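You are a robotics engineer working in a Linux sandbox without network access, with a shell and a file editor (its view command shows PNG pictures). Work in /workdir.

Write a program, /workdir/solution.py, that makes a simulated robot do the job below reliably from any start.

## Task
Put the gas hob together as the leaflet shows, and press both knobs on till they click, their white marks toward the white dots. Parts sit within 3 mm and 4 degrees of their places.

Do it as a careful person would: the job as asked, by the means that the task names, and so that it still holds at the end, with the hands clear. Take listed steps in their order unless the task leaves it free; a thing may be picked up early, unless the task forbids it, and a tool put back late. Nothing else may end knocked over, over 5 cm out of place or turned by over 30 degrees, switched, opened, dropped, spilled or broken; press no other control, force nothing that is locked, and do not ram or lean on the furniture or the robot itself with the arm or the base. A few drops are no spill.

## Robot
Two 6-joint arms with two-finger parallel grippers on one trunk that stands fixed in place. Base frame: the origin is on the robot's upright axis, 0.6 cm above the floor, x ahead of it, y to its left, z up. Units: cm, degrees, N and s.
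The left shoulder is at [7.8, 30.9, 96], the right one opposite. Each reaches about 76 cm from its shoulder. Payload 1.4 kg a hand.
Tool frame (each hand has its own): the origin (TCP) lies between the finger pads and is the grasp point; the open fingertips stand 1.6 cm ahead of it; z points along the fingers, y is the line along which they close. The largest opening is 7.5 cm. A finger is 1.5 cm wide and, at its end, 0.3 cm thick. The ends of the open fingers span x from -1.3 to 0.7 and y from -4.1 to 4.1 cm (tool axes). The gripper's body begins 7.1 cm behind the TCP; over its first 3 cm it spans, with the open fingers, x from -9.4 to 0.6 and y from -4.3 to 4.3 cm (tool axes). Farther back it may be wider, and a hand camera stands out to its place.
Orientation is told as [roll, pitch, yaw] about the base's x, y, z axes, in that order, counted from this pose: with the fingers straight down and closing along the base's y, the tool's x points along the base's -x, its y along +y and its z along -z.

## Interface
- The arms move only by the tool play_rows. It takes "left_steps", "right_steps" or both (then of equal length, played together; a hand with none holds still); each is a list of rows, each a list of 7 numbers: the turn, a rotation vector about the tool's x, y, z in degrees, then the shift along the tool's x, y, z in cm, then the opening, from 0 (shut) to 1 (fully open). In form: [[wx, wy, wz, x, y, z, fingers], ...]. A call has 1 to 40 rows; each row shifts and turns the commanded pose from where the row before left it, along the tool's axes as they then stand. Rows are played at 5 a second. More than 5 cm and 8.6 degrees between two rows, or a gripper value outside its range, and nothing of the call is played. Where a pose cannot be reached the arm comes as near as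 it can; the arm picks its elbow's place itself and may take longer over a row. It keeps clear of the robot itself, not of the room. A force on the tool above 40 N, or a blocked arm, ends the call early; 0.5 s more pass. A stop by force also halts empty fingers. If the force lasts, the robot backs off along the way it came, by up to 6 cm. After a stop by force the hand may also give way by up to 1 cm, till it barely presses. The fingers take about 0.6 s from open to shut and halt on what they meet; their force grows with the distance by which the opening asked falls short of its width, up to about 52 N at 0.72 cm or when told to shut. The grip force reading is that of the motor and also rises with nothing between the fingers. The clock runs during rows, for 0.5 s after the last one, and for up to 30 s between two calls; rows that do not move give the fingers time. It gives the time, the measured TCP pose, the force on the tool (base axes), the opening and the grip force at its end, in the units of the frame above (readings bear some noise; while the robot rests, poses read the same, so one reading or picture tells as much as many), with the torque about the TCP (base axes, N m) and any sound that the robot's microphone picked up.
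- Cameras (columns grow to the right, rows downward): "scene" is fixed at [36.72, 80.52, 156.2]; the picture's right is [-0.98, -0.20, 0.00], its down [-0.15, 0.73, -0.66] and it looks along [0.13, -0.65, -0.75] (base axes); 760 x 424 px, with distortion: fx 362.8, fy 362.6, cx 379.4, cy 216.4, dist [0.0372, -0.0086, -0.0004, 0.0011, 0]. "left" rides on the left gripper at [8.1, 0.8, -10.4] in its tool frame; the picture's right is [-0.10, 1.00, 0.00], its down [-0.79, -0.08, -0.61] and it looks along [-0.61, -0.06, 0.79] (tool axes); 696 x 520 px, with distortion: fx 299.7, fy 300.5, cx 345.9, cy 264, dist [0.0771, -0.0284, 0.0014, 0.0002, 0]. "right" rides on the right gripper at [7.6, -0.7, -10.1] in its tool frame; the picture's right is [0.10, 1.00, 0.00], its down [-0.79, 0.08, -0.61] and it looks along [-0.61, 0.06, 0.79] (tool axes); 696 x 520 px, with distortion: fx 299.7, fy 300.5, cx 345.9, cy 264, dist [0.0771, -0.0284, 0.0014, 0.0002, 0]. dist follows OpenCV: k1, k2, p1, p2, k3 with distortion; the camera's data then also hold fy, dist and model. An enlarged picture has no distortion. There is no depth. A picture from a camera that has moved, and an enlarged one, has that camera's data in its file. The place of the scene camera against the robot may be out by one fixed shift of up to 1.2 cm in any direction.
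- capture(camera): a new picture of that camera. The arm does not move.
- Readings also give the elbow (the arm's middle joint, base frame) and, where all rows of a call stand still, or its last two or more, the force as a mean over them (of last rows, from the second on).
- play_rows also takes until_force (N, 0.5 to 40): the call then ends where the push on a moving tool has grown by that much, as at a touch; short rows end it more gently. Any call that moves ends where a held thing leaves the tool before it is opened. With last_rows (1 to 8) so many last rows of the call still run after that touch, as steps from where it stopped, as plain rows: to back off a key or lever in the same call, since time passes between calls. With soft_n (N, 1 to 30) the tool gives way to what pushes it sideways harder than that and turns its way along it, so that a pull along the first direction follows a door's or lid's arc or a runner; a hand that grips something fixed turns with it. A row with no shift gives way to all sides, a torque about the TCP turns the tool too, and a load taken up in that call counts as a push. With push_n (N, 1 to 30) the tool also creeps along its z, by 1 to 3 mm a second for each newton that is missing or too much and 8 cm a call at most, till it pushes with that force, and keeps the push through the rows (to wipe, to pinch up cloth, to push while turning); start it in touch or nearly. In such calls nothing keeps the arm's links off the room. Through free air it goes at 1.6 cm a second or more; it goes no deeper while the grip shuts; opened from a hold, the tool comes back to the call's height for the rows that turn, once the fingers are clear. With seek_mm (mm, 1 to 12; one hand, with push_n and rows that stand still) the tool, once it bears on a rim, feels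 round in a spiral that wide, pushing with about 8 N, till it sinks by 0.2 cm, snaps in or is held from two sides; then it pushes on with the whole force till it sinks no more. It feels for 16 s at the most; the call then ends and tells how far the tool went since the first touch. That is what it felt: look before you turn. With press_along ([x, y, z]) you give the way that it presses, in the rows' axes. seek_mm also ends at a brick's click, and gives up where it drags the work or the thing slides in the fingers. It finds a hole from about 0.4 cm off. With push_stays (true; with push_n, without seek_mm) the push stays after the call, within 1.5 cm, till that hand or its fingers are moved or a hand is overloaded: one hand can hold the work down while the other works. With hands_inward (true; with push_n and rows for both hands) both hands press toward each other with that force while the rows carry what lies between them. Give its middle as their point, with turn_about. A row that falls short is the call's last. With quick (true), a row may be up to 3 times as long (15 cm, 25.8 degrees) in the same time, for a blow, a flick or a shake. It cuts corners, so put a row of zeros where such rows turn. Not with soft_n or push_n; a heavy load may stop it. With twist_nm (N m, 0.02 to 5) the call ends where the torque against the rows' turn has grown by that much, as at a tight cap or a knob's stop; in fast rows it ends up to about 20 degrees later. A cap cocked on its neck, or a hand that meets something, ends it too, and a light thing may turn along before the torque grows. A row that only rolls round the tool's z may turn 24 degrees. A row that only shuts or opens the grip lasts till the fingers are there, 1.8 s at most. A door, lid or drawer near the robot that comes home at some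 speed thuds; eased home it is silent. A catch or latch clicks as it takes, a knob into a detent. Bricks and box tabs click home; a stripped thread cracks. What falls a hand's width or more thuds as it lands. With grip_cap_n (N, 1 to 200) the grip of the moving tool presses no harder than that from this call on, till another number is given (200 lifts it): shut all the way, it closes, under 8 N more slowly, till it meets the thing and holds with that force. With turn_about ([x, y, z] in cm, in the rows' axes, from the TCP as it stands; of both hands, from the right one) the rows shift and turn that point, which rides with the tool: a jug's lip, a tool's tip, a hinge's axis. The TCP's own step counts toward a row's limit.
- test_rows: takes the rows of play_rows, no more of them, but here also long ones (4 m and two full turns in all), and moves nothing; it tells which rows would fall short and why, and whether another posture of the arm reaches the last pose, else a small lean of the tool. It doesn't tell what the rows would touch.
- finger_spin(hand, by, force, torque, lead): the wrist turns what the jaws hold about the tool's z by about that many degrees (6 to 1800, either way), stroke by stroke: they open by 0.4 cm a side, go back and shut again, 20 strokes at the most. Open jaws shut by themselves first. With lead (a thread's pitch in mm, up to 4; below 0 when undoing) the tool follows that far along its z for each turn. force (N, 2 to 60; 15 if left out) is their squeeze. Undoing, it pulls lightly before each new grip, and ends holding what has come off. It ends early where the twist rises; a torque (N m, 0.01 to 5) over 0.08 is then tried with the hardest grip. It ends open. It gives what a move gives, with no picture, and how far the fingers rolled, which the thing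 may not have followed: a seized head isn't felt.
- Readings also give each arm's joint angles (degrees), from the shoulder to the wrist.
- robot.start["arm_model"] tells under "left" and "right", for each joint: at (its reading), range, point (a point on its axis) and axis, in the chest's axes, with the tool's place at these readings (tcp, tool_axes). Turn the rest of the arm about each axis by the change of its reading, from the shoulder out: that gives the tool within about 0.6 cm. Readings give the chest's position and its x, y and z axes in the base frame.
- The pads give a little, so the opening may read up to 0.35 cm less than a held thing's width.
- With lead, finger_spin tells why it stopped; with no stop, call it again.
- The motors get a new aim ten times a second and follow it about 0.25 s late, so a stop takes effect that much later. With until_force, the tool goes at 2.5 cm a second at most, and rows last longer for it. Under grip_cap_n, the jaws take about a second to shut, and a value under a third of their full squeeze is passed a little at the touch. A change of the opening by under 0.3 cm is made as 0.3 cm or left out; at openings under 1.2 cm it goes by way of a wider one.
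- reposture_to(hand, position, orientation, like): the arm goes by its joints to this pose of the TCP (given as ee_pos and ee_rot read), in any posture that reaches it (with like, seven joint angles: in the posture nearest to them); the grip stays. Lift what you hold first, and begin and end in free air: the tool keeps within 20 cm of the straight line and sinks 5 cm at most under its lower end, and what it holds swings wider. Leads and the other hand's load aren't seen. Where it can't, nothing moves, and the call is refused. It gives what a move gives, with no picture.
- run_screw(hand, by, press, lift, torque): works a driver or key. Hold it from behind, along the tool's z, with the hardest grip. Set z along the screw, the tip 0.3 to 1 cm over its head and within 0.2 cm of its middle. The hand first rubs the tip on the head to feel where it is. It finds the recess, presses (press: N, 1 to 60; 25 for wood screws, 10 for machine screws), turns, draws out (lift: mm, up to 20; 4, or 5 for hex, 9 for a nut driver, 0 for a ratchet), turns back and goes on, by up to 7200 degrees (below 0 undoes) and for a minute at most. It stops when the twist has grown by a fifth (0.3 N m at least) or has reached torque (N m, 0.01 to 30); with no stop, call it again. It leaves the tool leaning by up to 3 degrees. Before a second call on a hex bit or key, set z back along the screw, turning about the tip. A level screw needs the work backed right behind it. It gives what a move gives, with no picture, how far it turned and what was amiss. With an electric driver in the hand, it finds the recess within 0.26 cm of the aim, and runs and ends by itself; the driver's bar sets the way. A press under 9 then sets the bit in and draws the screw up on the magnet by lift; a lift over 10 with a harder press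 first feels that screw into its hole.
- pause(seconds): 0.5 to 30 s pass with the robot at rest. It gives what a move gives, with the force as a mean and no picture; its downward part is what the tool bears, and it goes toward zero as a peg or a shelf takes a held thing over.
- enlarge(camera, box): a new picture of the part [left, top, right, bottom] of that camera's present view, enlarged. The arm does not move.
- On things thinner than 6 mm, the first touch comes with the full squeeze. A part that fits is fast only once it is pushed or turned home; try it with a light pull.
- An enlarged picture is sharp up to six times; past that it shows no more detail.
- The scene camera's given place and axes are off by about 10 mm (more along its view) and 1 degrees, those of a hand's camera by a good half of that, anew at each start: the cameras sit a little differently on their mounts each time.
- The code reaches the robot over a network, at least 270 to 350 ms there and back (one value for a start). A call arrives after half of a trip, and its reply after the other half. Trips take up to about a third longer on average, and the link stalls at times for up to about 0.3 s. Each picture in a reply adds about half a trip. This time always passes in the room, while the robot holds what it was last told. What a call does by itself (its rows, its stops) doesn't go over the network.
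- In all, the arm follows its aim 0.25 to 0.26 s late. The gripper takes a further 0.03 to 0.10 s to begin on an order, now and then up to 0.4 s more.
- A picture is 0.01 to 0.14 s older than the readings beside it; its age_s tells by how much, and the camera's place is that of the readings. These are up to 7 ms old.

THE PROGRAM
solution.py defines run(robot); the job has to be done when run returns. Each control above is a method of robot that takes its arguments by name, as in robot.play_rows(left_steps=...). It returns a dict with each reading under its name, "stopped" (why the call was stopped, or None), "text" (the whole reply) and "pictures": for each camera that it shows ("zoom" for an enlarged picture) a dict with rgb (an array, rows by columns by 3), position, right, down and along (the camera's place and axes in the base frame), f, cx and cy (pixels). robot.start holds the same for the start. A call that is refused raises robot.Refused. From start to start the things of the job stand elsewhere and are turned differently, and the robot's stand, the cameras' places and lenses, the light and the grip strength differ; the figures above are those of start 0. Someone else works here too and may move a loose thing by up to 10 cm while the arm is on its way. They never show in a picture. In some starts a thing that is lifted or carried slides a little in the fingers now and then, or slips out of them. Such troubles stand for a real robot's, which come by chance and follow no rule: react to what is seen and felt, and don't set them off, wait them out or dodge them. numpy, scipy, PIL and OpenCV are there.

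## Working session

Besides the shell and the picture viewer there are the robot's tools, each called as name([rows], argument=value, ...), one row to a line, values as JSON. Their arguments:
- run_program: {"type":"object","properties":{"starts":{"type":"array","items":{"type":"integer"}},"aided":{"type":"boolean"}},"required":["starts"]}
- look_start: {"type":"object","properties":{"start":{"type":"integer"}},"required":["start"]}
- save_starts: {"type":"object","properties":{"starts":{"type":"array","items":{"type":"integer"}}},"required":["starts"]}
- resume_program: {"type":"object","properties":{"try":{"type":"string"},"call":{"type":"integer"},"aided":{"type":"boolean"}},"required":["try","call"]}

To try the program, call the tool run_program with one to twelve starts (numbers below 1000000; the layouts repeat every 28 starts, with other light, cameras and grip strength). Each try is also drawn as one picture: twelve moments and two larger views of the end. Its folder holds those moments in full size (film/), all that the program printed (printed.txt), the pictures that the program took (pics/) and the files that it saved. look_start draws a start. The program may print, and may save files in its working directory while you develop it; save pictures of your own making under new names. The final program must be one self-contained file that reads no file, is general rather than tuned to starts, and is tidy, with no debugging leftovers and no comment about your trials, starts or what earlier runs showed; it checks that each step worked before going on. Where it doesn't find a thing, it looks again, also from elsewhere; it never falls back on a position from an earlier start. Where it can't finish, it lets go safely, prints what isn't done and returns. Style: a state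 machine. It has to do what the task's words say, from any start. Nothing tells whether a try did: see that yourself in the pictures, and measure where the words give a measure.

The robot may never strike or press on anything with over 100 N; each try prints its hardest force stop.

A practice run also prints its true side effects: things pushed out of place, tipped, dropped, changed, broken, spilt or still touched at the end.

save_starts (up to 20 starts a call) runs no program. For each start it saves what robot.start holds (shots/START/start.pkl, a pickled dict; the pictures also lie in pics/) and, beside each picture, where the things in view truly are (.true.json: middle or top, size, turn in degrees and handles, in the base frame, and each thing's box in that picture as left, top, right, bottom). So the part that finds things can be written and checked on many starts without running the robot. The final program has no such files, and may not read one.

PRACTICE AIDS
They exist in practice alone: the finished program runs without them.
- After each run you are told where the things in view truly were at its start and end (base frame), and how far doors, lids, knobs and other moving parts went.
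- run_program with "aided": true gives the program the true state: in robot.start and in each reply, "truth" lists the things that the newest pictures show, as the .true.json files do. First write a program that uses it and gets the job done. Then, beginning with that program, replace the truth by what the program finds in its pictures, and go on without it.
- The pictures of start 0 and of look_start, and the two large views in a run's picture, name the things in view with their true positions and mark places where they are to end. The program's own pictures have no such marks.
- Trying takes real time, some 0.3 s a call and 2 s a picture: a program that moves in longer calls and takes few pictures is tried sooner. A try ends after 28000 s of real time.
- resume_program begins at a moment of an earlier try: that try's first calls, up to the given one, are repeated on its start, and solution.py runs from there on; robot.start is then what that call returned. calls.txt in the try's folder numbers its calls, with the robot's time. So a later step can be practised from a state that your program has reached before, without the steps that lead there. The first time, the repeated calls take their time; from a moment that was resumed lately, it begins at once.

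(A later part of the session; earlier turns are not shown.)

View /workdir/view/a.png

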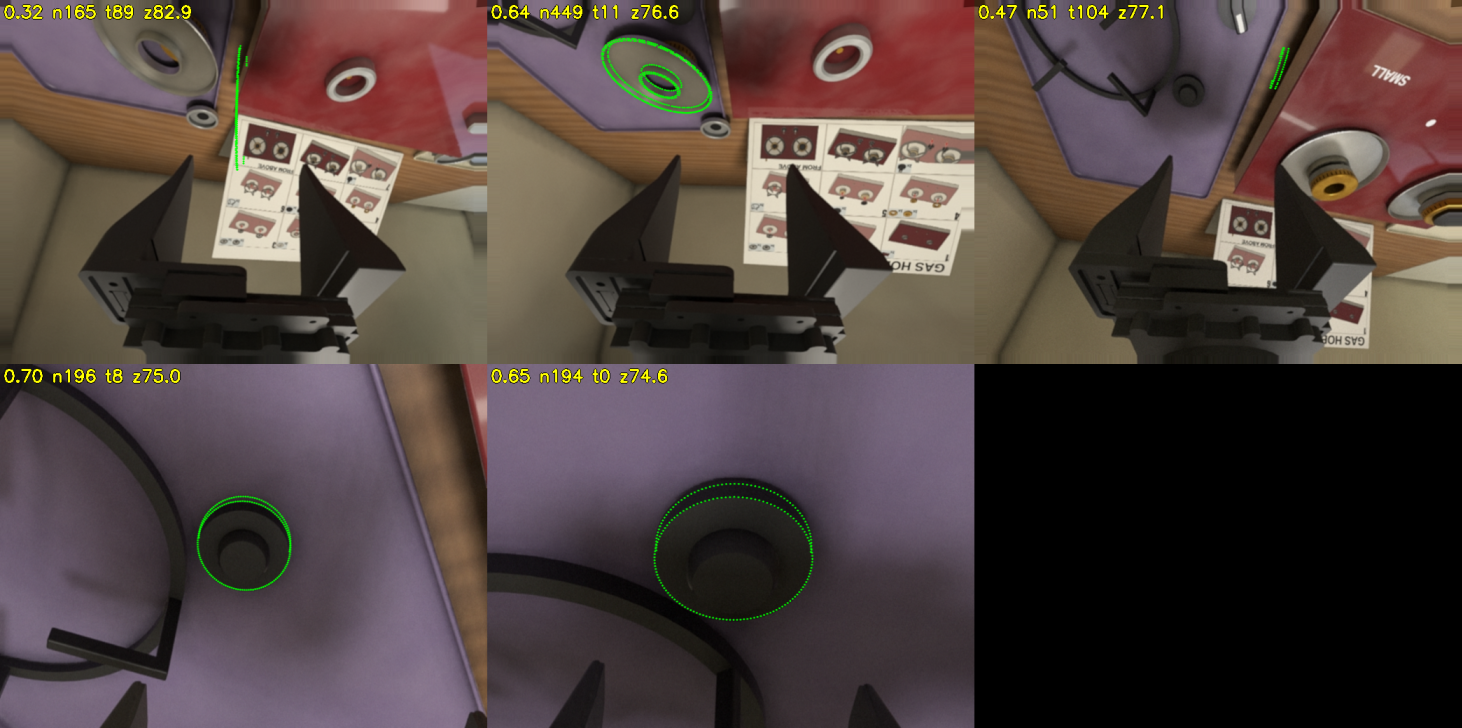

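```bash
cd /workdir && ls && ls src dev && wc -l src/* && cat src/1_*.py src/2_*.py
```

```text
dev
pics
runs
shots
solution.py
src
start0
view
dev:
B.py
L.py
S.py
T.py
c1.py
c10.py
c11.py
c2.py
c3.py
c4.py
c5.py
c6.py
c7.py
c8.py
c9.py
cal.py
d1.py
d2.py
d3.py
d4.py
d5.py
d6.py
d7.py
d8.py
d9.py
e1.py
e10.py
e11.py
e2.py
e3.py
e4.py
e5.py
e6.py
e7.py
e8.py
e9.py
ed.py
g1.py
g2.py
g3.py
g4.py
g5.py
g6.py
g7.py
g8.py
h1.py
h2.py
h3.py
h4.py
h5.py
h6.py
held.py
hook.py
k1.pkl
k1.py
k2.py
k3.py
l.sh
lib0.py
mk.sh
mont.py
p1.py
q.py
resume.py
rows.pkl
s.sh
sights.pkl
src_023
survey.py
survey2.py
survey3.py
t1.py
t2.py
t3.py
t4.py
t5.py
tu.py
v.py
views.pkl
w.py

src:
1_base.py
2_shapes.py
3_vision.py
4_arm.py
5_world.py
6_plan.py
7_task.py
  182 src/1_base.py
  229 src/2_shapes.py
  210 src/3_vision.py
  310 src/4_arm.py
  314 src/5_world.py
  169 src/6_plan.py
  429 src/7_task.py
 1843 total
"""Assemble a two-burner gas hob with a two-armed robot.

Everything is located by fitting edge models to the hand cameras' pictures.
The hob doubles as the calibration target that tells where each hand truly is.
Lengths are in cm, angles in degrees, forces in N; poses are 4x4 matrices.
"""
import itertools
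from copy import copy
from dataclasses import dataclass, field, replace
from enum import Enum, auto

import cv2
import numpy as np
from scipy.spatial.transform import Rotation

UP = np.array([0.0, 0.0, 1.0])


# ---------------------------------------------------------------- geometry

def turn(vector):
    """Rotation matrix (or a stack of them) for a rotation vector."""
    return Rotation.from_rotvec(np.asarray(vector, float), degrees=True).as_matrix()


def turn_vector(matrix):
    return Rotation.from_matrix(matrix).as_rotvec(degrees=True)


def pose(position=(0, 0, 0), rotation=None):
    position = np.asarray(position, float)
    rotation = np.eye(3) if rotation is None else rotation
    result = np.zeros(np.broadcast_shapes(position.shape[:-1], rotation.shape[:-2]) + (4, 4))
    result[..., :3, :3], result[..., :3, 3], result[..., 3, 3] = rotation, position, 1
    return result


def level(position, yaw=0.0):
    return pose(position, turn(yaw * UP))


def inverse(frame):
    return np.linalg.inv(frame)


def apply(frame, points):
    return np.asarray(points, float) @ frame[:3, :3].T + frame[:3, 3]


def apply_each(frames, points):
    return points @ frames[:, :3, :3].swapaxes(1, 2) + frames[:, None, :3, 3]


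def raised(frame, height):
    return pose(height * UP) @ frame


def twisted(frame, twist, pivot):
    """The frame turned about the pivot by twist[:3] and shifted by twist[3:]."""
    rotation = turn(twist[:3])
    return pose(pivot + twist[3:] - rotation @ pivot, rotation) @ frame


def twist_between(start, end, pivot):
    step = end @ inverse(start)
    return np.r_[turn_vector(step[:3, :3]), apply(step, pivot) - pivot]


def yaw_of(frame):
    return np.degrees(np.arctan2(frame[1, 0] - frame[0, 1], frame[0, 0] + frame[1, 1]))


def tilt_of(frame):
    return np.degrees(np.arccos(np.clip(frame[2, 2], -1, 1)))


def wrapped(angle, period=360.0):
    return (angle + period / 2) % period - period / 2


def unit(vectors):
    return vectors / (np.linalg.norm(vectors, axis=-1, keepdims=True) + 1e-12)


def attitude(yaw, lean=0.0, roll=0.0):
    """Tool axes: fingers down, then rolled, leant ahead about the closing line, and yawed."""
    angles = np.stack(np.broadcast_arrays(roll, np.negative(lean), yaw), -1)
    return Rotation.from_euler("xyz", angles, degrees=True).as_matrix() @ np.diag([-1.0, 1.0, -1.0])


def spread(tilt, yaw, across, height):
    """Covariance of a twist, from its standard deviations."""
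    return np.diag(np.square([tilt, tilt, yaw, across, across, height]) + 1e-10)


class Tube:
    """An upright hollow cylinder; a negative inner radius makes it solid."""

    def __init__(self, inner, outer, bottom, top, middle=(0, 0)):
        self.inner, self.outer, self.bottom, self.top = inner, outer, bottom, top
        self.middle = np.array(middle, float)

    def distance(self, points):
        radius = np.linalg.norm(points[..., :2] - self.middle, axis=-1)
        beside = np.maximum(self.inner - radius, radius - self.outer)
        above = np.maximum(self.bottom - points[..., 2], points[..., 2] - self.top)
        return np.hypot(np.maximum(beside, 0), np.maximum(above, 0)) + np.minimum(np.maximum(beside, above), 0)

    def hides(self, points, eye, grow):
        ray = eye - points
        ends = (np.array([[self.bottom - grow], [self.top + grow]]) - points[:, 2]) / (ray[:, 2] + 1e-9)
        first, last = np.clip(np.sort(ends, axis=0), 0, 1)
        flat, way = points[:, :2] - self.middle, ray[:, :2]
        closest = np.clip(-(flat * way).sum(1) / ((way * way).sum(1) + 1e-9), first, last)
        radii = [np.linalg.norm(flat + t[:, None] * way, axis=1) for t in (first, last, closest)]
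        return (last > first) & (radii[2] < self.outer + grow) & (np.maximum(*radii[:2]) > self.inner - grow)


class Block:
    """A box between two corners."""

    def __init__(self, low, high):
        self.low, self.high = np.array(low, float), np.array(high, float)

    def distance(self, points):
        outside = np.maximum(self.low - points, points - self.high)
        return np.linalg.norm(np.maximum(outside, 0), axis=-1) + np.minimum(outside.max(-1), 0)

    def hides(self, points, eye, grow):
        ray = eye - points + 1e-9
        ends = np.sort([(self.low - grow - points) / ray, (self.high + grow - points) / ray], axis=0)
        return np.maximum(ends[0].max(1), 0) < np.minimum(ends[1].min(1), 1)


class Group:
    """Several solids, placed together by one pose."""

    def __init__(self, solids, frame):
        self.solids, self.into = solids, inverse(frame)

    def distance(self, points):
        local = apply(self.into, points)
        return np.min([solid.distance(local) for solid in self.solids], axis=0)

    def hides(self, points, eye, grow):
        local, eye = apply(self.into, points), apply(self.into, eye)
        hidden = np.zeros(len(points), bool)
        for solid in self.solids:
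            hidden |= solid.hides(local, eye, grow)
        return hidden


def circle(radius, height, middle=(0, 0)):
    """Edge samples: rows of a point and the step to the next one."""
    count = int(np.clip(radius * 60, 24, 240))
    angle = np.arange(count) * 2 * np.pi / count
    cos, sin, step = np.cos(angle), np.sin(angle), 2 * np.pi * radius / count
    return np.c_[middle[0] + radius * cos, middle[1] + radius * sin, np.full(count, height),
                 -step * sin, step * cos, np.zeros(count)]


def lines(corners, closed=False, step=0.1):
    """Edge samples along a chain of straight lines."""
    corners = np.array(corners, float)
    samples = []
    for start, end in zip(corners, np.roll(corners, -1, 0) if closed else corners[1:]):
        count = max(1, int(np.linalg.norm(end - start) / step))
        stride = (end - start) / count
        samples.append(np.c_[start + np.outer(np.arange(count) + 0.5, stride), np.tile(stride, (count, 1))])
    return np.vstack(samples)


def rectangle(x_from, x_to, half_width, height, step=0.1):
    return lines([(x_from, -half_width, height), (x_to, -half_width, height),
                  (x_to, half_width, height), (x_from, half_width, height)], True, step)


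def placed(edges, frame, weight=1.0):
    """The edges moved to a pose; the weight tells how much they count in a fit."""
    return np.c_[apply(frame, edges[:, :3]), weight * edges[:, 3:] @ frame[:3, :3].T]


# ---------------------------------------------------------------- the hob and its parts

@dataclass
class Grip:
    """A way to hold a part: the fingers close on a point at some radius from its axis."""

    radius: float
    width: float
    lowest: float  # how far down the fingertips go
    cost: float = 0.0
    radial: bool = True  # whether the fingers close along the radius or across it
    bearings: tuple = tuple(range(0, 360, 15))
    rolls: tuple = ()  # rolled fingers pinch a wall corner to corner, which reaches farther
    slant: float = 0.0  # of the wall
    gap: float = 0.8  # room between each open finger and the part
    beneath: bool = False  # whether all this is meant for the part turned upside down about its foot


@dataclass
class Finish:
    """How a patch of a part's surface looks."""

    patch: np.ndarray
    brass: bool = False
    plain: bool = False
    darker: np.ndarray = None  # another patch, darker by at least the contrast
    contrast: float = 1.0


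@dataclass(eq=False)
class Shape:
    """Edges to recognise a thing by, the solids that it fills, and how to handle it."""

    name: str
    edges: np.ndarray
    solids: list
    cue: np.ndarray = None  # level edges that a search looks for
    finish: Finish = None
    grips: tuple = ()
    weight: float = 0.0
    period: float = 0.0  # the turn after which it looks the same; 0 if it is round
    enough: float = 0.45  # the share of its edges that a picture has to bear out
    rounded: int = 0  # so many of its first edge samples show only against the background
    clicks: bool = False
    underside: np.ndarray = field(default_factory=lambda: np.zeros((0, 6)))  # edges that show from below

    @property
    def radius(self):
        return np.linalg.norm(self.edges[:, :2], axis=1).max()

    @property
    def hull(self):
        """Points that outline it."""
        edges = np.vstack([self.edges, self.underside])
        return edges[::len(edges) // 180 + 1, :3]

    def seen_from(self, eye):
        """The edges that it does not hide itself from a point in its own frame."""
        edges = np.vstack([self.edges, self.underside]) if eye[2] < 0 else self.edges
        body, rounded = Group(self.solids, np.eye(4)), edges[:self.rounded, :3]
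        hidden = body.hides(edges[:, :3], eye, -0.04)
        hidden[:self.rounded] |= body.hides(rounded, 2 * rounded - eye, -0.11)
        return edges[~hidden]


HOB_HEIGHT = 6.2
HOB_CORNER = np.array([13.5, 22.0])
TRAY_FLOOR = 0.4
SEATS = {"large": (3.2, 11.0), "small": (3.2, -11.0)}
STEMS = {"large": (-9.8, 4.5), "small": (-9.8, -4.5)}
BARE_SPOTS = [(-8.8, 16, 0), (-8.8, -16, 0), (-5, 0, 0)]  # where the top has room for a small part
BURNER_RADIUS = {"large": 3.7, "small": 2.9}


def circles(profile, middle=(0, 0)):
    return np.vstack([circle(radius, height, middle) for radius, height in profile])


def chamfered(inner, outer, bottom, top, chamfer, middle=(0, 0)):
    """Edges and solids of a tube whose top edges are chamfered."""
    profile = [(outer, bottom), (outer, top - chamfer), (outer - chamfer, top),
               (inner + chamfer, top), (inner, top - chamfer)]
    return [circles(profile, middle)], [Tube(inner, outer, bottom, top - chamfer, middle),
                                        Tube(inner + chamfer, outer - chamfer, bottom, top, middle)]


def hob_shape():
    """The origin is the middle of the top; x points from the knobs to the burners."""
    edges = [rectangle(-13.4, 13.4, 21.9, -0.02, 0.2), rectangle(-13.5, 13.5, 22, -0.27, 0.2)]
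    solids = [Block((*-HOB_CORNER, -HOB_HEIGHT), (*HOB_CORNER, 0))]
    for seat, stem in zip(SEATS.values(), STEMS.values()):
        seat_edges, seat_solids = chamfered(1.51, 2.4, 0, 1.6, 0.2, seat)
        edges += seat_edges + [circle(0.27, 0.13, seat), circles([(0.18, 1.28), (0.3, 0)], stem),
                               placed(circle(0.45, 0, stem), pose((2.8, 0, 0)), weight=4)]
        solids += seat_solids + [Tube(-1, 0.3, 0, 1.2, stem)]
    return Shape("hob", np.vstack(edges), solids, enough=0.58, rounded=len(edges[0]))


def plate_shape():
    edges = circles([(7.4, 0.88), (7.25, 0.97), (6.9, 0.2), (2.8, 0.12), (2.8, 1.2), (2.52, 1.2), (2.52, 0.08)])
    solids = [Tube(2.52, 2.8, 0, 1.2), Tube(2.52, 7.0, 0, 0.15), Tube(7.1, 7.4, 0.1, 0.88)]
    grips = (Grip(0, 5.6, 0.35), Grip(7.2, 0.2, 0.4, cost=9, slant=22, gap=0.5))
    return Shape("drip plate", edges, solids, circles([(7.35, 1.0), (2.65, 1.0)]), Finish(circle(5, 0.2)), grips,
                 weight=1.0)


def base_shape(size):
    outer = BURNER_RADIUS[size]
    edges, solids = chamfered(outer - 0.51, outer, 1.59, 2.5, 0.1)
    edges += [circles([(outer - 0.51, 1.6), (1.1, 1.62)])]
    solids += [Tube(-1, outer - 0.5, 1.3, 1.6), Tube(-1, 1.4, 0, 1.5)]
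    finish = Finish(circle(outer - 0.25, 2.5), darker=circle(0.5, 1.6), contrast=2.0)
    grips = (Grip(0, 2 * outer, 1.2), Grip(outer - 0.25, 0.5, 1.75, cost=3, rolls=(32, 38, 44, 50), gap=0.65),
             Grip(0, 2.8, -1.1, beneath=True))
    return Shape(f"{size} burner base", np.vstack(edges), solids, circles([(outer, 2.45), (outer - 0.45, 2.45)]),
                 finish, grips, weight=0.8, underside=circles([(1.4, 0), (1.1, 0), (1.4, 1.3)]))


def ring_shape(size):
    outer = BURNER_RADIUS[size]
    edges, solids = chamfered(outer - 1.6, outer, 0.6, 1.7, 0.12)
    edges += [circle(outer - 1.6, 0.01)]
    solids += [Tube(outer - 1.6, outer - 0.6, 0, 0.8)]
    grips = (Grip(0, 2 * outer, 0.65), Grip(outer - 0.8, 1.6, 0.65, cost=3))
    grips += tuple(replace(grip, lowest=-1.4, beneath=True) for grip in grips)
    return Shape(f"{size} flame ring", np.vstack(edges), solids, circles([(outer, 1.65), (outer - 1.55, 1.65)]),
                 Finish(circle(outer - 0.8, 1.7), brass=True), grips, weight=1.0,
                 underside=circles([(outer - 0.6, 0), (outer - 0.6, 0.59)]))


def cap_shape(size):
    outer = BURNER_RADIUS[size] - 0.75
    spigot = outer - 0.95
    solids = [Tube(-1, outer, 0.67, 1.19), Tube(-1, spigot, 0, 1.4)]
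    grips = (Grip(0, 2 * outer, 0.62), Grip(0, 2 * spigot, -0.55, beneath=True))
    return Shape(f"{size} burner cap", circles([(outer, 0.67), (outer, 1.19)]), solids, circle(outer, 1.1),
                 Finish(circle(0.7 * outer, 1.3), plain=True), grips, weight=0.8,
                 underside=circles([(spigot, 0), (spigot, 0.66)]))


def support_shape():
    edges = [circles([(7.57, 0.02), (7.57, 0.8), (8.3, 0.8), (8.3, 0.02)])]
    solids = [Tube(7.57, 8.3, 0, 0.8)]
    side = [(8.27, 0.8), (8.27, 6), (3.02, 6), (3.02, 5.19), (7.64, 5.19), (7.64, 0.8)]
    prong = np.vstack([lines([(x, y, z) for x, z in side]) for y in (-0.27, 0.27)]
                      + [lines([(x, -0.27, z), (x, 0.27, z)]) for x, z in side[1:4]])
    bars = [Block((7.64, -0.27, 0), (8.27, 0.27, 6)), Block((3.02, -0.27, 5.19), (8.27, 0.27, 6))]
    diagonals = (45, 135, 225, 315)
    for frame in (level((0, 0, 0), yaw) for yaw in diagonals):
        edges.append(placed(prong, frame))
        solids.append(Group(bars, frame))
    return Shape("pan support", np.vstack(edges), solids, circles([(7.57, 0.7), (8.3, 0.7)]), None,
                 (Grip(4.7, 0.55, 4.4, radial=False, bearings=diagonals),), weight=2.5, period=90, enough=0.5)


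def knob_shape():
    """Its x points along the white mark."""
    edges = [circles([(1.9, 0), (1.9, 0.59)]), rectangle(0.2, 1.69, 0.23, 2.43, 0.04),
             rectangle(-1.72, 1.74, 0.58, 2.3, 0.04), rectangle(-1.75, 1.75, 0.58, 0.59, 0.04)]
    edges += [lines([(x, y, 0.6), (x, y, 2.3)], step=0.04) for x in (-1.72, 1.72) for y in (-0.57, 0.57)]
    solids = [Tube(-1, 1.9, 0, 0.59), Block((-1.72, -0.58, 0.5), (1.72, 0.58, 2.32))]
    mark, tail = (lines([(0.6 * way, 0, 2.38), (1.4 * way, 0, 2.38)]) for way in (1, -1))
    grips = (Grip(0, 1.2, 0.75, radial=False, bearings=(0,)), Grip(0, 3.8, -0.7, beneath=True))
    return Shape("knob", np.vstack(edges), solids, circle(1.9, 0.45), Finish(mark, darker=tail, contrast=1.1),
                 grips, weight=0.2, period=360, clicks=True)


def tray_shape():
    rim = rectangle(-19.45, 19.45, 13.95, 1.2, 0.2)
    rim = rim[(np.abs(rim[:, 0]) < 18.3) | (np.abs(rim[:, 1]) < 12.8)]
    walls = [Block((19.1, -14, 0), (19.45, 14, 1.22)), Block((-19.5, 13.6, 0), (19.5, 13.95, 1.22))]
    solids = [Block((-19.4, -13.9, 0), (19.4, 13.9, TRAY_FLOOR)), Group(walls, level((0, 0, 0), 180))] + walls
    return Shape("tray", rim, solids, rim, period=180, enough=0.76)


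def leaflet_shape():
    """A tent card; the origin is the middle of its front foot."""
    face = lines([(0, -21, 0.1), (0, 21, 0.1), (9.65, 21, 26.5), (9.65, -21, 26.5)], True, 0.2)
    card = Group([Block((0.1, -21, -3), (12, 21, 28))], pose(rotation=turn((0, 20, 0))))
    return Shape("leaflet", face, [card], enough=0.55)


def trunk_shape():
    """The robot's own trunk and shoulders."""
    solids = [Block((-20, -43, 62), (17, 43, 84.8)), Block((-20, -22, 0), (13, 22, 84))]
    return Shape("trunk", rectangle(-20, 17, 43, 84.8), solids + [Tube(-1, 4.5, 84, 108, (7.8, y)) for y in (30.9, -30.9)])


def assembly_shape(parts):
    """The hob with the parts that sit on it, each given as its shape and its pose on the hob."""
    bare = hob_shape()
    edges = [bare.edges] + [placed(shape.edges, frame, weight=0.3) for shape, frame in parts]
    solids = bare.solids + [Group(shape.solids, frame) for shape, frame in parts]
    return replace(bare, edges=np.vstack(edges), solids=solids, enough=0.5)


@dataclass(eq=False)
class Step:
    """One part to fit."""

    burner: str
    shape: Shape
    home: np.ndarray  # its place on the hob
    depth: float  # how far it slides into or over what holds it
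    holder: "Step" = None  # the step whose part centres it, if the hob does not
    rest: float = 0.05  # how far above its place the hand stops lowering it
    seated: np.ndarray = None  # its pose on the hob, once it has been seen to sit there
    tries: int = 0

    @property
    def name(self):
        return f"{self.shape.name} ({self.burner} burner)"


def leaflet_steps():
    """The leaflet's order: drip plates, burner bases, flame rings, caps, pan supports, knobs."""
    plate, support, knob = plate_shape(), support_shape(), knob_shape()
    burners = []
    for size, seat in SEATS.items():
        drip = Step(size, plate, np.r_[seat, 0.0], 1.6)
        base = Step(size, base_shape(size), np.r_[seat, 0.3], 1.3)
        ring = Step(size, ring_shape(size), np.r_[seat, 2.2], 0.6, base)
        burners.append([drip, base, ring, Step(size, cap_shape(size), np.r_[seat, 3.2], 0.7, ring, rest=0.25),
                        Step(size, support, np.r_[seat, 0.0], 1.0, drip),
                        Step(size, knob, np.r_[STEMS[size], 0.1], 1.2, rest=0.5)])
    # Each pair begins on the side on which the last one ended, which spares a change of arms.
    return [step for index, pair in enumerate(zip(*burners)) for step in (pair if index % 2 else pair[::-1])]
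```

```bash
cd /workdir && cat src/3_*.py
```

```text
# ---------------------------------------------------------------- pictures

@dataclass
class Fit:
    pose: np.ndarray
    score: float
    covariance: np.ndarray
    samples: int


class Picture:
    """An undistorted picture with its camera's pose and its edges, sorted by direction."""

    DIRECTIONS = 12

    def __init__(self, shot):
        self.focal = np.array([shot["f"], shot.get("fy", shot["f"])], float)
        self.centre = np.array([shot["cx"], shot["cy"]], float)
        axes = np.column_stack([shot["right"], shot["down"], shot["along"]])
        self.camera = pose(shot["position"], Rotation.from_matrix(axes).as_matrix())
        self.rgb = np.ascontiguousarray(shot["rgb"], np.uint8)
        self.size = np.array(self.rgb.shape[1::-1])
        self.usable = np.ones(self.rgb.shape[:2], np.uint8)
        if shot.get("dist") is not None:
            self._undistort(np.array(shot["dist"], float))
        self.usable = cv2.erode(self.usable, np.ones((9, 9)), borderValue=0)
        self._find_edges()

    def _undistort(self, distortion):
        matrix = np.array([[self.focal[0], 0, self.centre[0]], [0, self.focal[1], self.centre[1]], [0, 0, 1]])
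        maps = cv2.initUndistortRectifyMap(matrix, distortion, None, matrix, self.size.tolist(), cv2.CV_32F)
        self.rgb = cv2.remap(self.rgb, *maps, cv2.INTER_CUBIC, borderMode=cv2.BORDER_REPLICATE)
        self.usable = cv2.remap(self.usable, *maps, cv2.INTER_NEAREST)

    def _find_edges(self):
        smooth = cv2.GaussianBlur(20 * np.sqrt(self.rgb.astype(np.float32) + 20), (0, 0), 1.1)
        dx, dy = cv2.Sobel(smooth, -1, 1, 0) / 8, cv2.Sobel(smooth, -1, 0, 1) / 8
        xx, xy, yy = (dx * dx).sum(2), (dx * dy).sum(2), (dy * dy).sum(2)
        angle = 0.5 * np.arctan2(2 * xy, xx - yy)
        slope = np.sqrt((xx + yy + np.hypot(xx - yy, 2 * xy)) / 2)
        row, column = np.indices(slope.shape, np.float32)
        cos, sin = np.cos(angle), np.sin(angle)
        ahead = cv2.remap(slope, column + cos, row + sin, cv2.INTER_CUBIC)
        behind = cv2.remap(slope, column - cos, row - sin, cv2.INTER_CUBIC)
        grain = max(np.percentile(slope[self.usable > 0], 30), 0.2)
        crest = (slope >= ahead) & (slope > behind) & (slope > 2.6 * grain) & (self.usable > 0)
        shift = 0.5 * (behind - ahead)[crest] / ((behind - 2 * slope + ahead)[crest] - 1e-9)
        self.normals = np.c_[cos[crest], sin[crest]]
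        self.edges = np.c_[column[crest], row[crest]] + shift[:, None] * self.normals
        self.slopes = slope[crest]
        self.weights = np.minimum(self.slopes / (6 * grain), 1)
        numbers = np.cumsum(crest).reshape(crest.shape) - 1
        self.nearest = np.zeros((self.DIRECTIONS,) + crest.shape, np.int32)
        for index in range(self.DIRECTIONS):
            chosen = crest & (np.abs(np.sin(angle - index * np.pi / self.DIRECTIONS)) < 0.29)
            if chosen.any():
                _, labels = cv2.distanceTransformWithLabels((~chosen).astype(np.uint8), cv2.DIST_L2, 3,
                                                            labelType=cv2.DIST_LABEL_PIXEL)
                self.nearest[index] = numbers[chosen][labels - 1]

    @property
    def eye(self):
        return self.camera[:3, 3]

    def project(self, points):
        local = apply(inverse(self.camera), points)
        return local[..., :2] / np.maximum(local[..., 2:], 1e-3) * self.focal + self.centre

    def on_plane(self, pixels, height):
        """Where the pixels' rays meet a level plane; far away for rays that miss it."""
        rays = np.c_[(pixels - self.centre) / self.focal, np.ones(len(pixels))] @ self.camera[:3, :3].T
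        return self.eye + rays * ((height - self.eye[2]) / np.minimum(rays[:, 2:], -1e-3))

    def index(self, pixels):
        whole = np.clip(np.rint(pixels), 0, self.size - 1).astype(int)
        return whole[..., 1], whole[..., 0]

    def blank(self, corners):
        """Leave out what lies behind a convex body."""
        outline = cv2.convexHull(np.clip(self.project(corners), -9000, 9000).astype(np.int32))
        cv2.fillConvexPoly(self.usable, outline, 0)
        cv2.polylines(self.usable, [outline], True, 0, int(self.focal[0] / 100) + 3)

    def without(self, things):
        """A copy in which the edges that these things explain count for little."""
        explained, rest = np.zeros_like(self.usable), copy(self)
        for thing in things:
            points = apply(thing.pose, self.outline(thing.shape, thing.pose, (), limit=5000)[:, :3])
            explained[self.index(self.project(points))] = 1
        rest.weights = self.weights * (1 - 0.7 * cv2.dilate(explained, np.ones((5, 5)))[self.index(self.edges)])
        return rest

    def shows(self, points, others):
        """Which points are in view and not hidden by other things."""
        seen = self.usable[self.index(self.project(points))] > 0
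        for thing in others:
            seen[seen] = ~thing.body.hides(points[seen], self.eye, 0.1)
        return seen

    def colour(self, points, others=()):
        """The median colour at those of the points that are in view."""
        pixels = self.project(points[self.shows(points, others)])
        return np.median(self.rgb[self.index(pixels)], axis=0) + 1.0 if len(pixels) else None

    def clutter(self, points):
        """How strong the edges inside an outline are, for that outline's length."""
        outline = cv2.convexHull(np.clip(self.project(points), -9000, 9000).astype(np.int32))
        inside = cv2.fillConvexPoly(np.zeros_like(self.usable), outline, 1) * self.usable
        return (inside[self.index(self.edges)] * self.slopes ** 2).sum() / (cv2.arcLength(outline, True) + 1)

    def spots(self, cues, middle, reach, cell, count):
        """The points on the middle's level, within reach of it, at which most edges of some flat cue show.

        Each comes with the indices of the cues, the best one first.
        """
        bins, inner = 8, 2 * int(reach / cell)
        rim = int(max(np.abs(cue[:, :2]).max() for cue in cues) / cell) + 2
        corner = middle[:2] - (inner / 2 + rim) * cell
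        points = self.on_plane(self.edges, middle[2])
        ways = self.on_plane(self.edges + self.normals[:, ::-1] * [-1, 1], middle[2]) - points
        cells = np.rint((points[:, :2] - corner) / cell).astype(int)
        inside = ((cells >= 0) & (cells < inner + 2 * rim)).all(1)
        heading = np.floor(np.arctan2(ways[inside, 1], ways[inside, 0]) * bins / np.pi).astype(int)
        maps = np.zeros((bins,) + (inner + 2 * rim,) * 2, np.float32)
        for neighbour in (0, 1):
            np.maximum.at(maps, ((heading + neighbour) % bins, *cells[inside].T), self.weights[inside])
        maps = [np.maximum(layer, 0.8 * cv2.dilate(layer, np.ones((3, 3)))) for layer in maps]
        votes = np.zeros((len(cues), inner, inner), np.float32)
        for layer, cue in zip(votes, cues):
            samples = cue[::len(cue) // 90 + 1]
            for x, y, _, dx, dy, _ in samples:
                row, column = rim + round(x / cell), rim + round(y / cell)
                layer += maps[round(np.arctan2(dy, dx) * bins / np.pi) % bins][row:row + inner, column:column + inner]
            layer /= len(samples)
        best = cv2.GaussianBlur(votes.max(0), (0, 0), 0.7)
        peaks = np.argwhere((best == cv2.dilate(best, np.ones((11, 11)))) & (best > 0))
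        peaks = peaks[np.argsort(-best[tuple(peaks.T)])[:count]]
        return [(np.r_[corner + (peak + rim) * cell, middle[2]], np.argsort(-votes[:, peak[0], peak[1]]))
                for peak in peaks]

    def outline(self, shape, frame, others, limit=450):
        """The shape's visible edge samples, evenly spaced in the picture."""
        edges = shape.seen_from(apply(inverse(frame), self.eye))
        edges = edges[self.shows(apply(frame, edges[:, :3]), others)]
        ends = self.project(apply(frame, [edges[:, :3], edges[:, :3] + edges[:, 3:]]))
        run = np.cumsum(np.r_[0, np.linalg.norm(ends[1] - ends[0], axis=1)])
        return edges[np.diff(run // max(3.0, run[-1] / limit)) > 0]

    def fit(self, shape, guess, doubt, others=(), pivot=None, starts=60):
        """Fit a shape's edges near a guessed pose; doubt is the covariance of its twist about the pivot."""
        pivot = guess[:3, 3] if pivot is None else pivot
        root = np.linalg.cholesky(doubt)
        random = np.random.default_rng(0)
        best, scatter, result = np.zeros(6), np.eye(6), Fit(guess, 0.0, doubt, 0)
        for reach in (12, 4, 3):
            edges = self.outline(shape, result.pose, others)
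            if len(edges) < 12 or len(self.edges) < 12:
                return Fit(guess, 0.0, doubt, 0)
            trials = best + random.normal(size=(starts, 6)) @ scatter.T * np.linspace(0, 1.8, starts)[:, None]
            best, score, left = self._descend(edges, guess, pivot, root, trials, reach)
            result = Fit(twisted(guess, root @ best, pivot), score, root @ left @ root.T, len(edges))
            scatter = np.linalg.cholesky(inverse(inverse(left) / 300 + np.eye(6)))
            starts = min(starts, 40)
        return result

    def thorough_fit(self, shape, guess, doubt, others, pivot=None):
        """As fit; while that fits badly it goes on, from the best pose so far and from farther afield."""
        best = self.fit(shape, guess, doubt, others, pivot)
        for slack, starts in ((1, 60), (6, 400), (1, 60)):
            if best.score > shape.enough + 0.15:
                break
            fit = self.fit(shape, best.pose if slack == 1 else guess, slack * doubt, others, pivot, starts)
            if fit.score > max(best.score, shape.enough) + 0.05 and fit.samples > 0.6 * best.samples:
                best = fit
        return best

    def _descend(self, edges, guess, pivot, root, trials, reach):
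        """Pull many trial twists onto the nearest picture edges and return the best."""
        axes = self.camera[:3, :3]
        arms, ways = apply(guess, edges[:, :3]) - pivot, edges[:, 3:] @ guess[:3, :3].T
        for width in np.r_[np.geomspace(reach, 1.0, 8), 1.0, 1.0]:
            twists = trials @ root.T
            rotations = turn(twists[:, :3]).transpose(0, 2, 1)
            lever = arms @ rotations
            local = (lever + (pivot + twists[:, 3:] - self.eye)[:, None]) @ axes
            way = ways @ (rotations @ axes)
            depth = np.maximum(local[..., 2:], 1.0)
            flat = local[..., :2] / depth
            along = unit(way[..., :2] - flat * way[..., 2:])
            normal = along[..., ::-1] * [-1, 1]
            direction = np.rint(np.arctan2(normal[..., 1], normal[..., 0]) * self.DIRECTIONS / np.pi).astype(int)
            pixels = flat * self.focal + self.centre
            found = self.nearest[(direction % self.DIRECTIONS,) + self.index(pixels)]
            gap = self.edges[found] - pixels
            miss = (gap * normal).sum(2)
            slide = np.maximum(np.abs((gap * along).sum(2)) - 1, 0)
            closeness = 1 / (1 + (miss ** 2 + slide ** 2) / width ** 2)
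            support = self.weights[found] * closeness
            pull = normal * self.focal
            pull = np.concatenate([pull, -(pull * flat).sum(2, keepdims=True)], 2) / depth @ axes.T
            jacobian = np.concatenate([np.radians(np.cross(lever, pull)), pull], 2) @ root
            weighted = jacobian * (0.3 * support * closeness / width ** 2)[..., None]
            stiffness = weighted.transpose(0, 2, 1) @ jacobian + np.eye(6)
            order = np.argsort((trials ** 2).sum(1) - support.sum(1))
            order = order[:max(8, len(order) // 2)] if width < 2.2 else order
            step = np.linalg.solve(stiffness, ((weighted * miss[..., None]).sum(1) - trials)[..., None])
            trials = (trials + step[..., 0])[order]
        return trials[0], support[order[0]].mean(), inverse(stiffness[order[0]])
```

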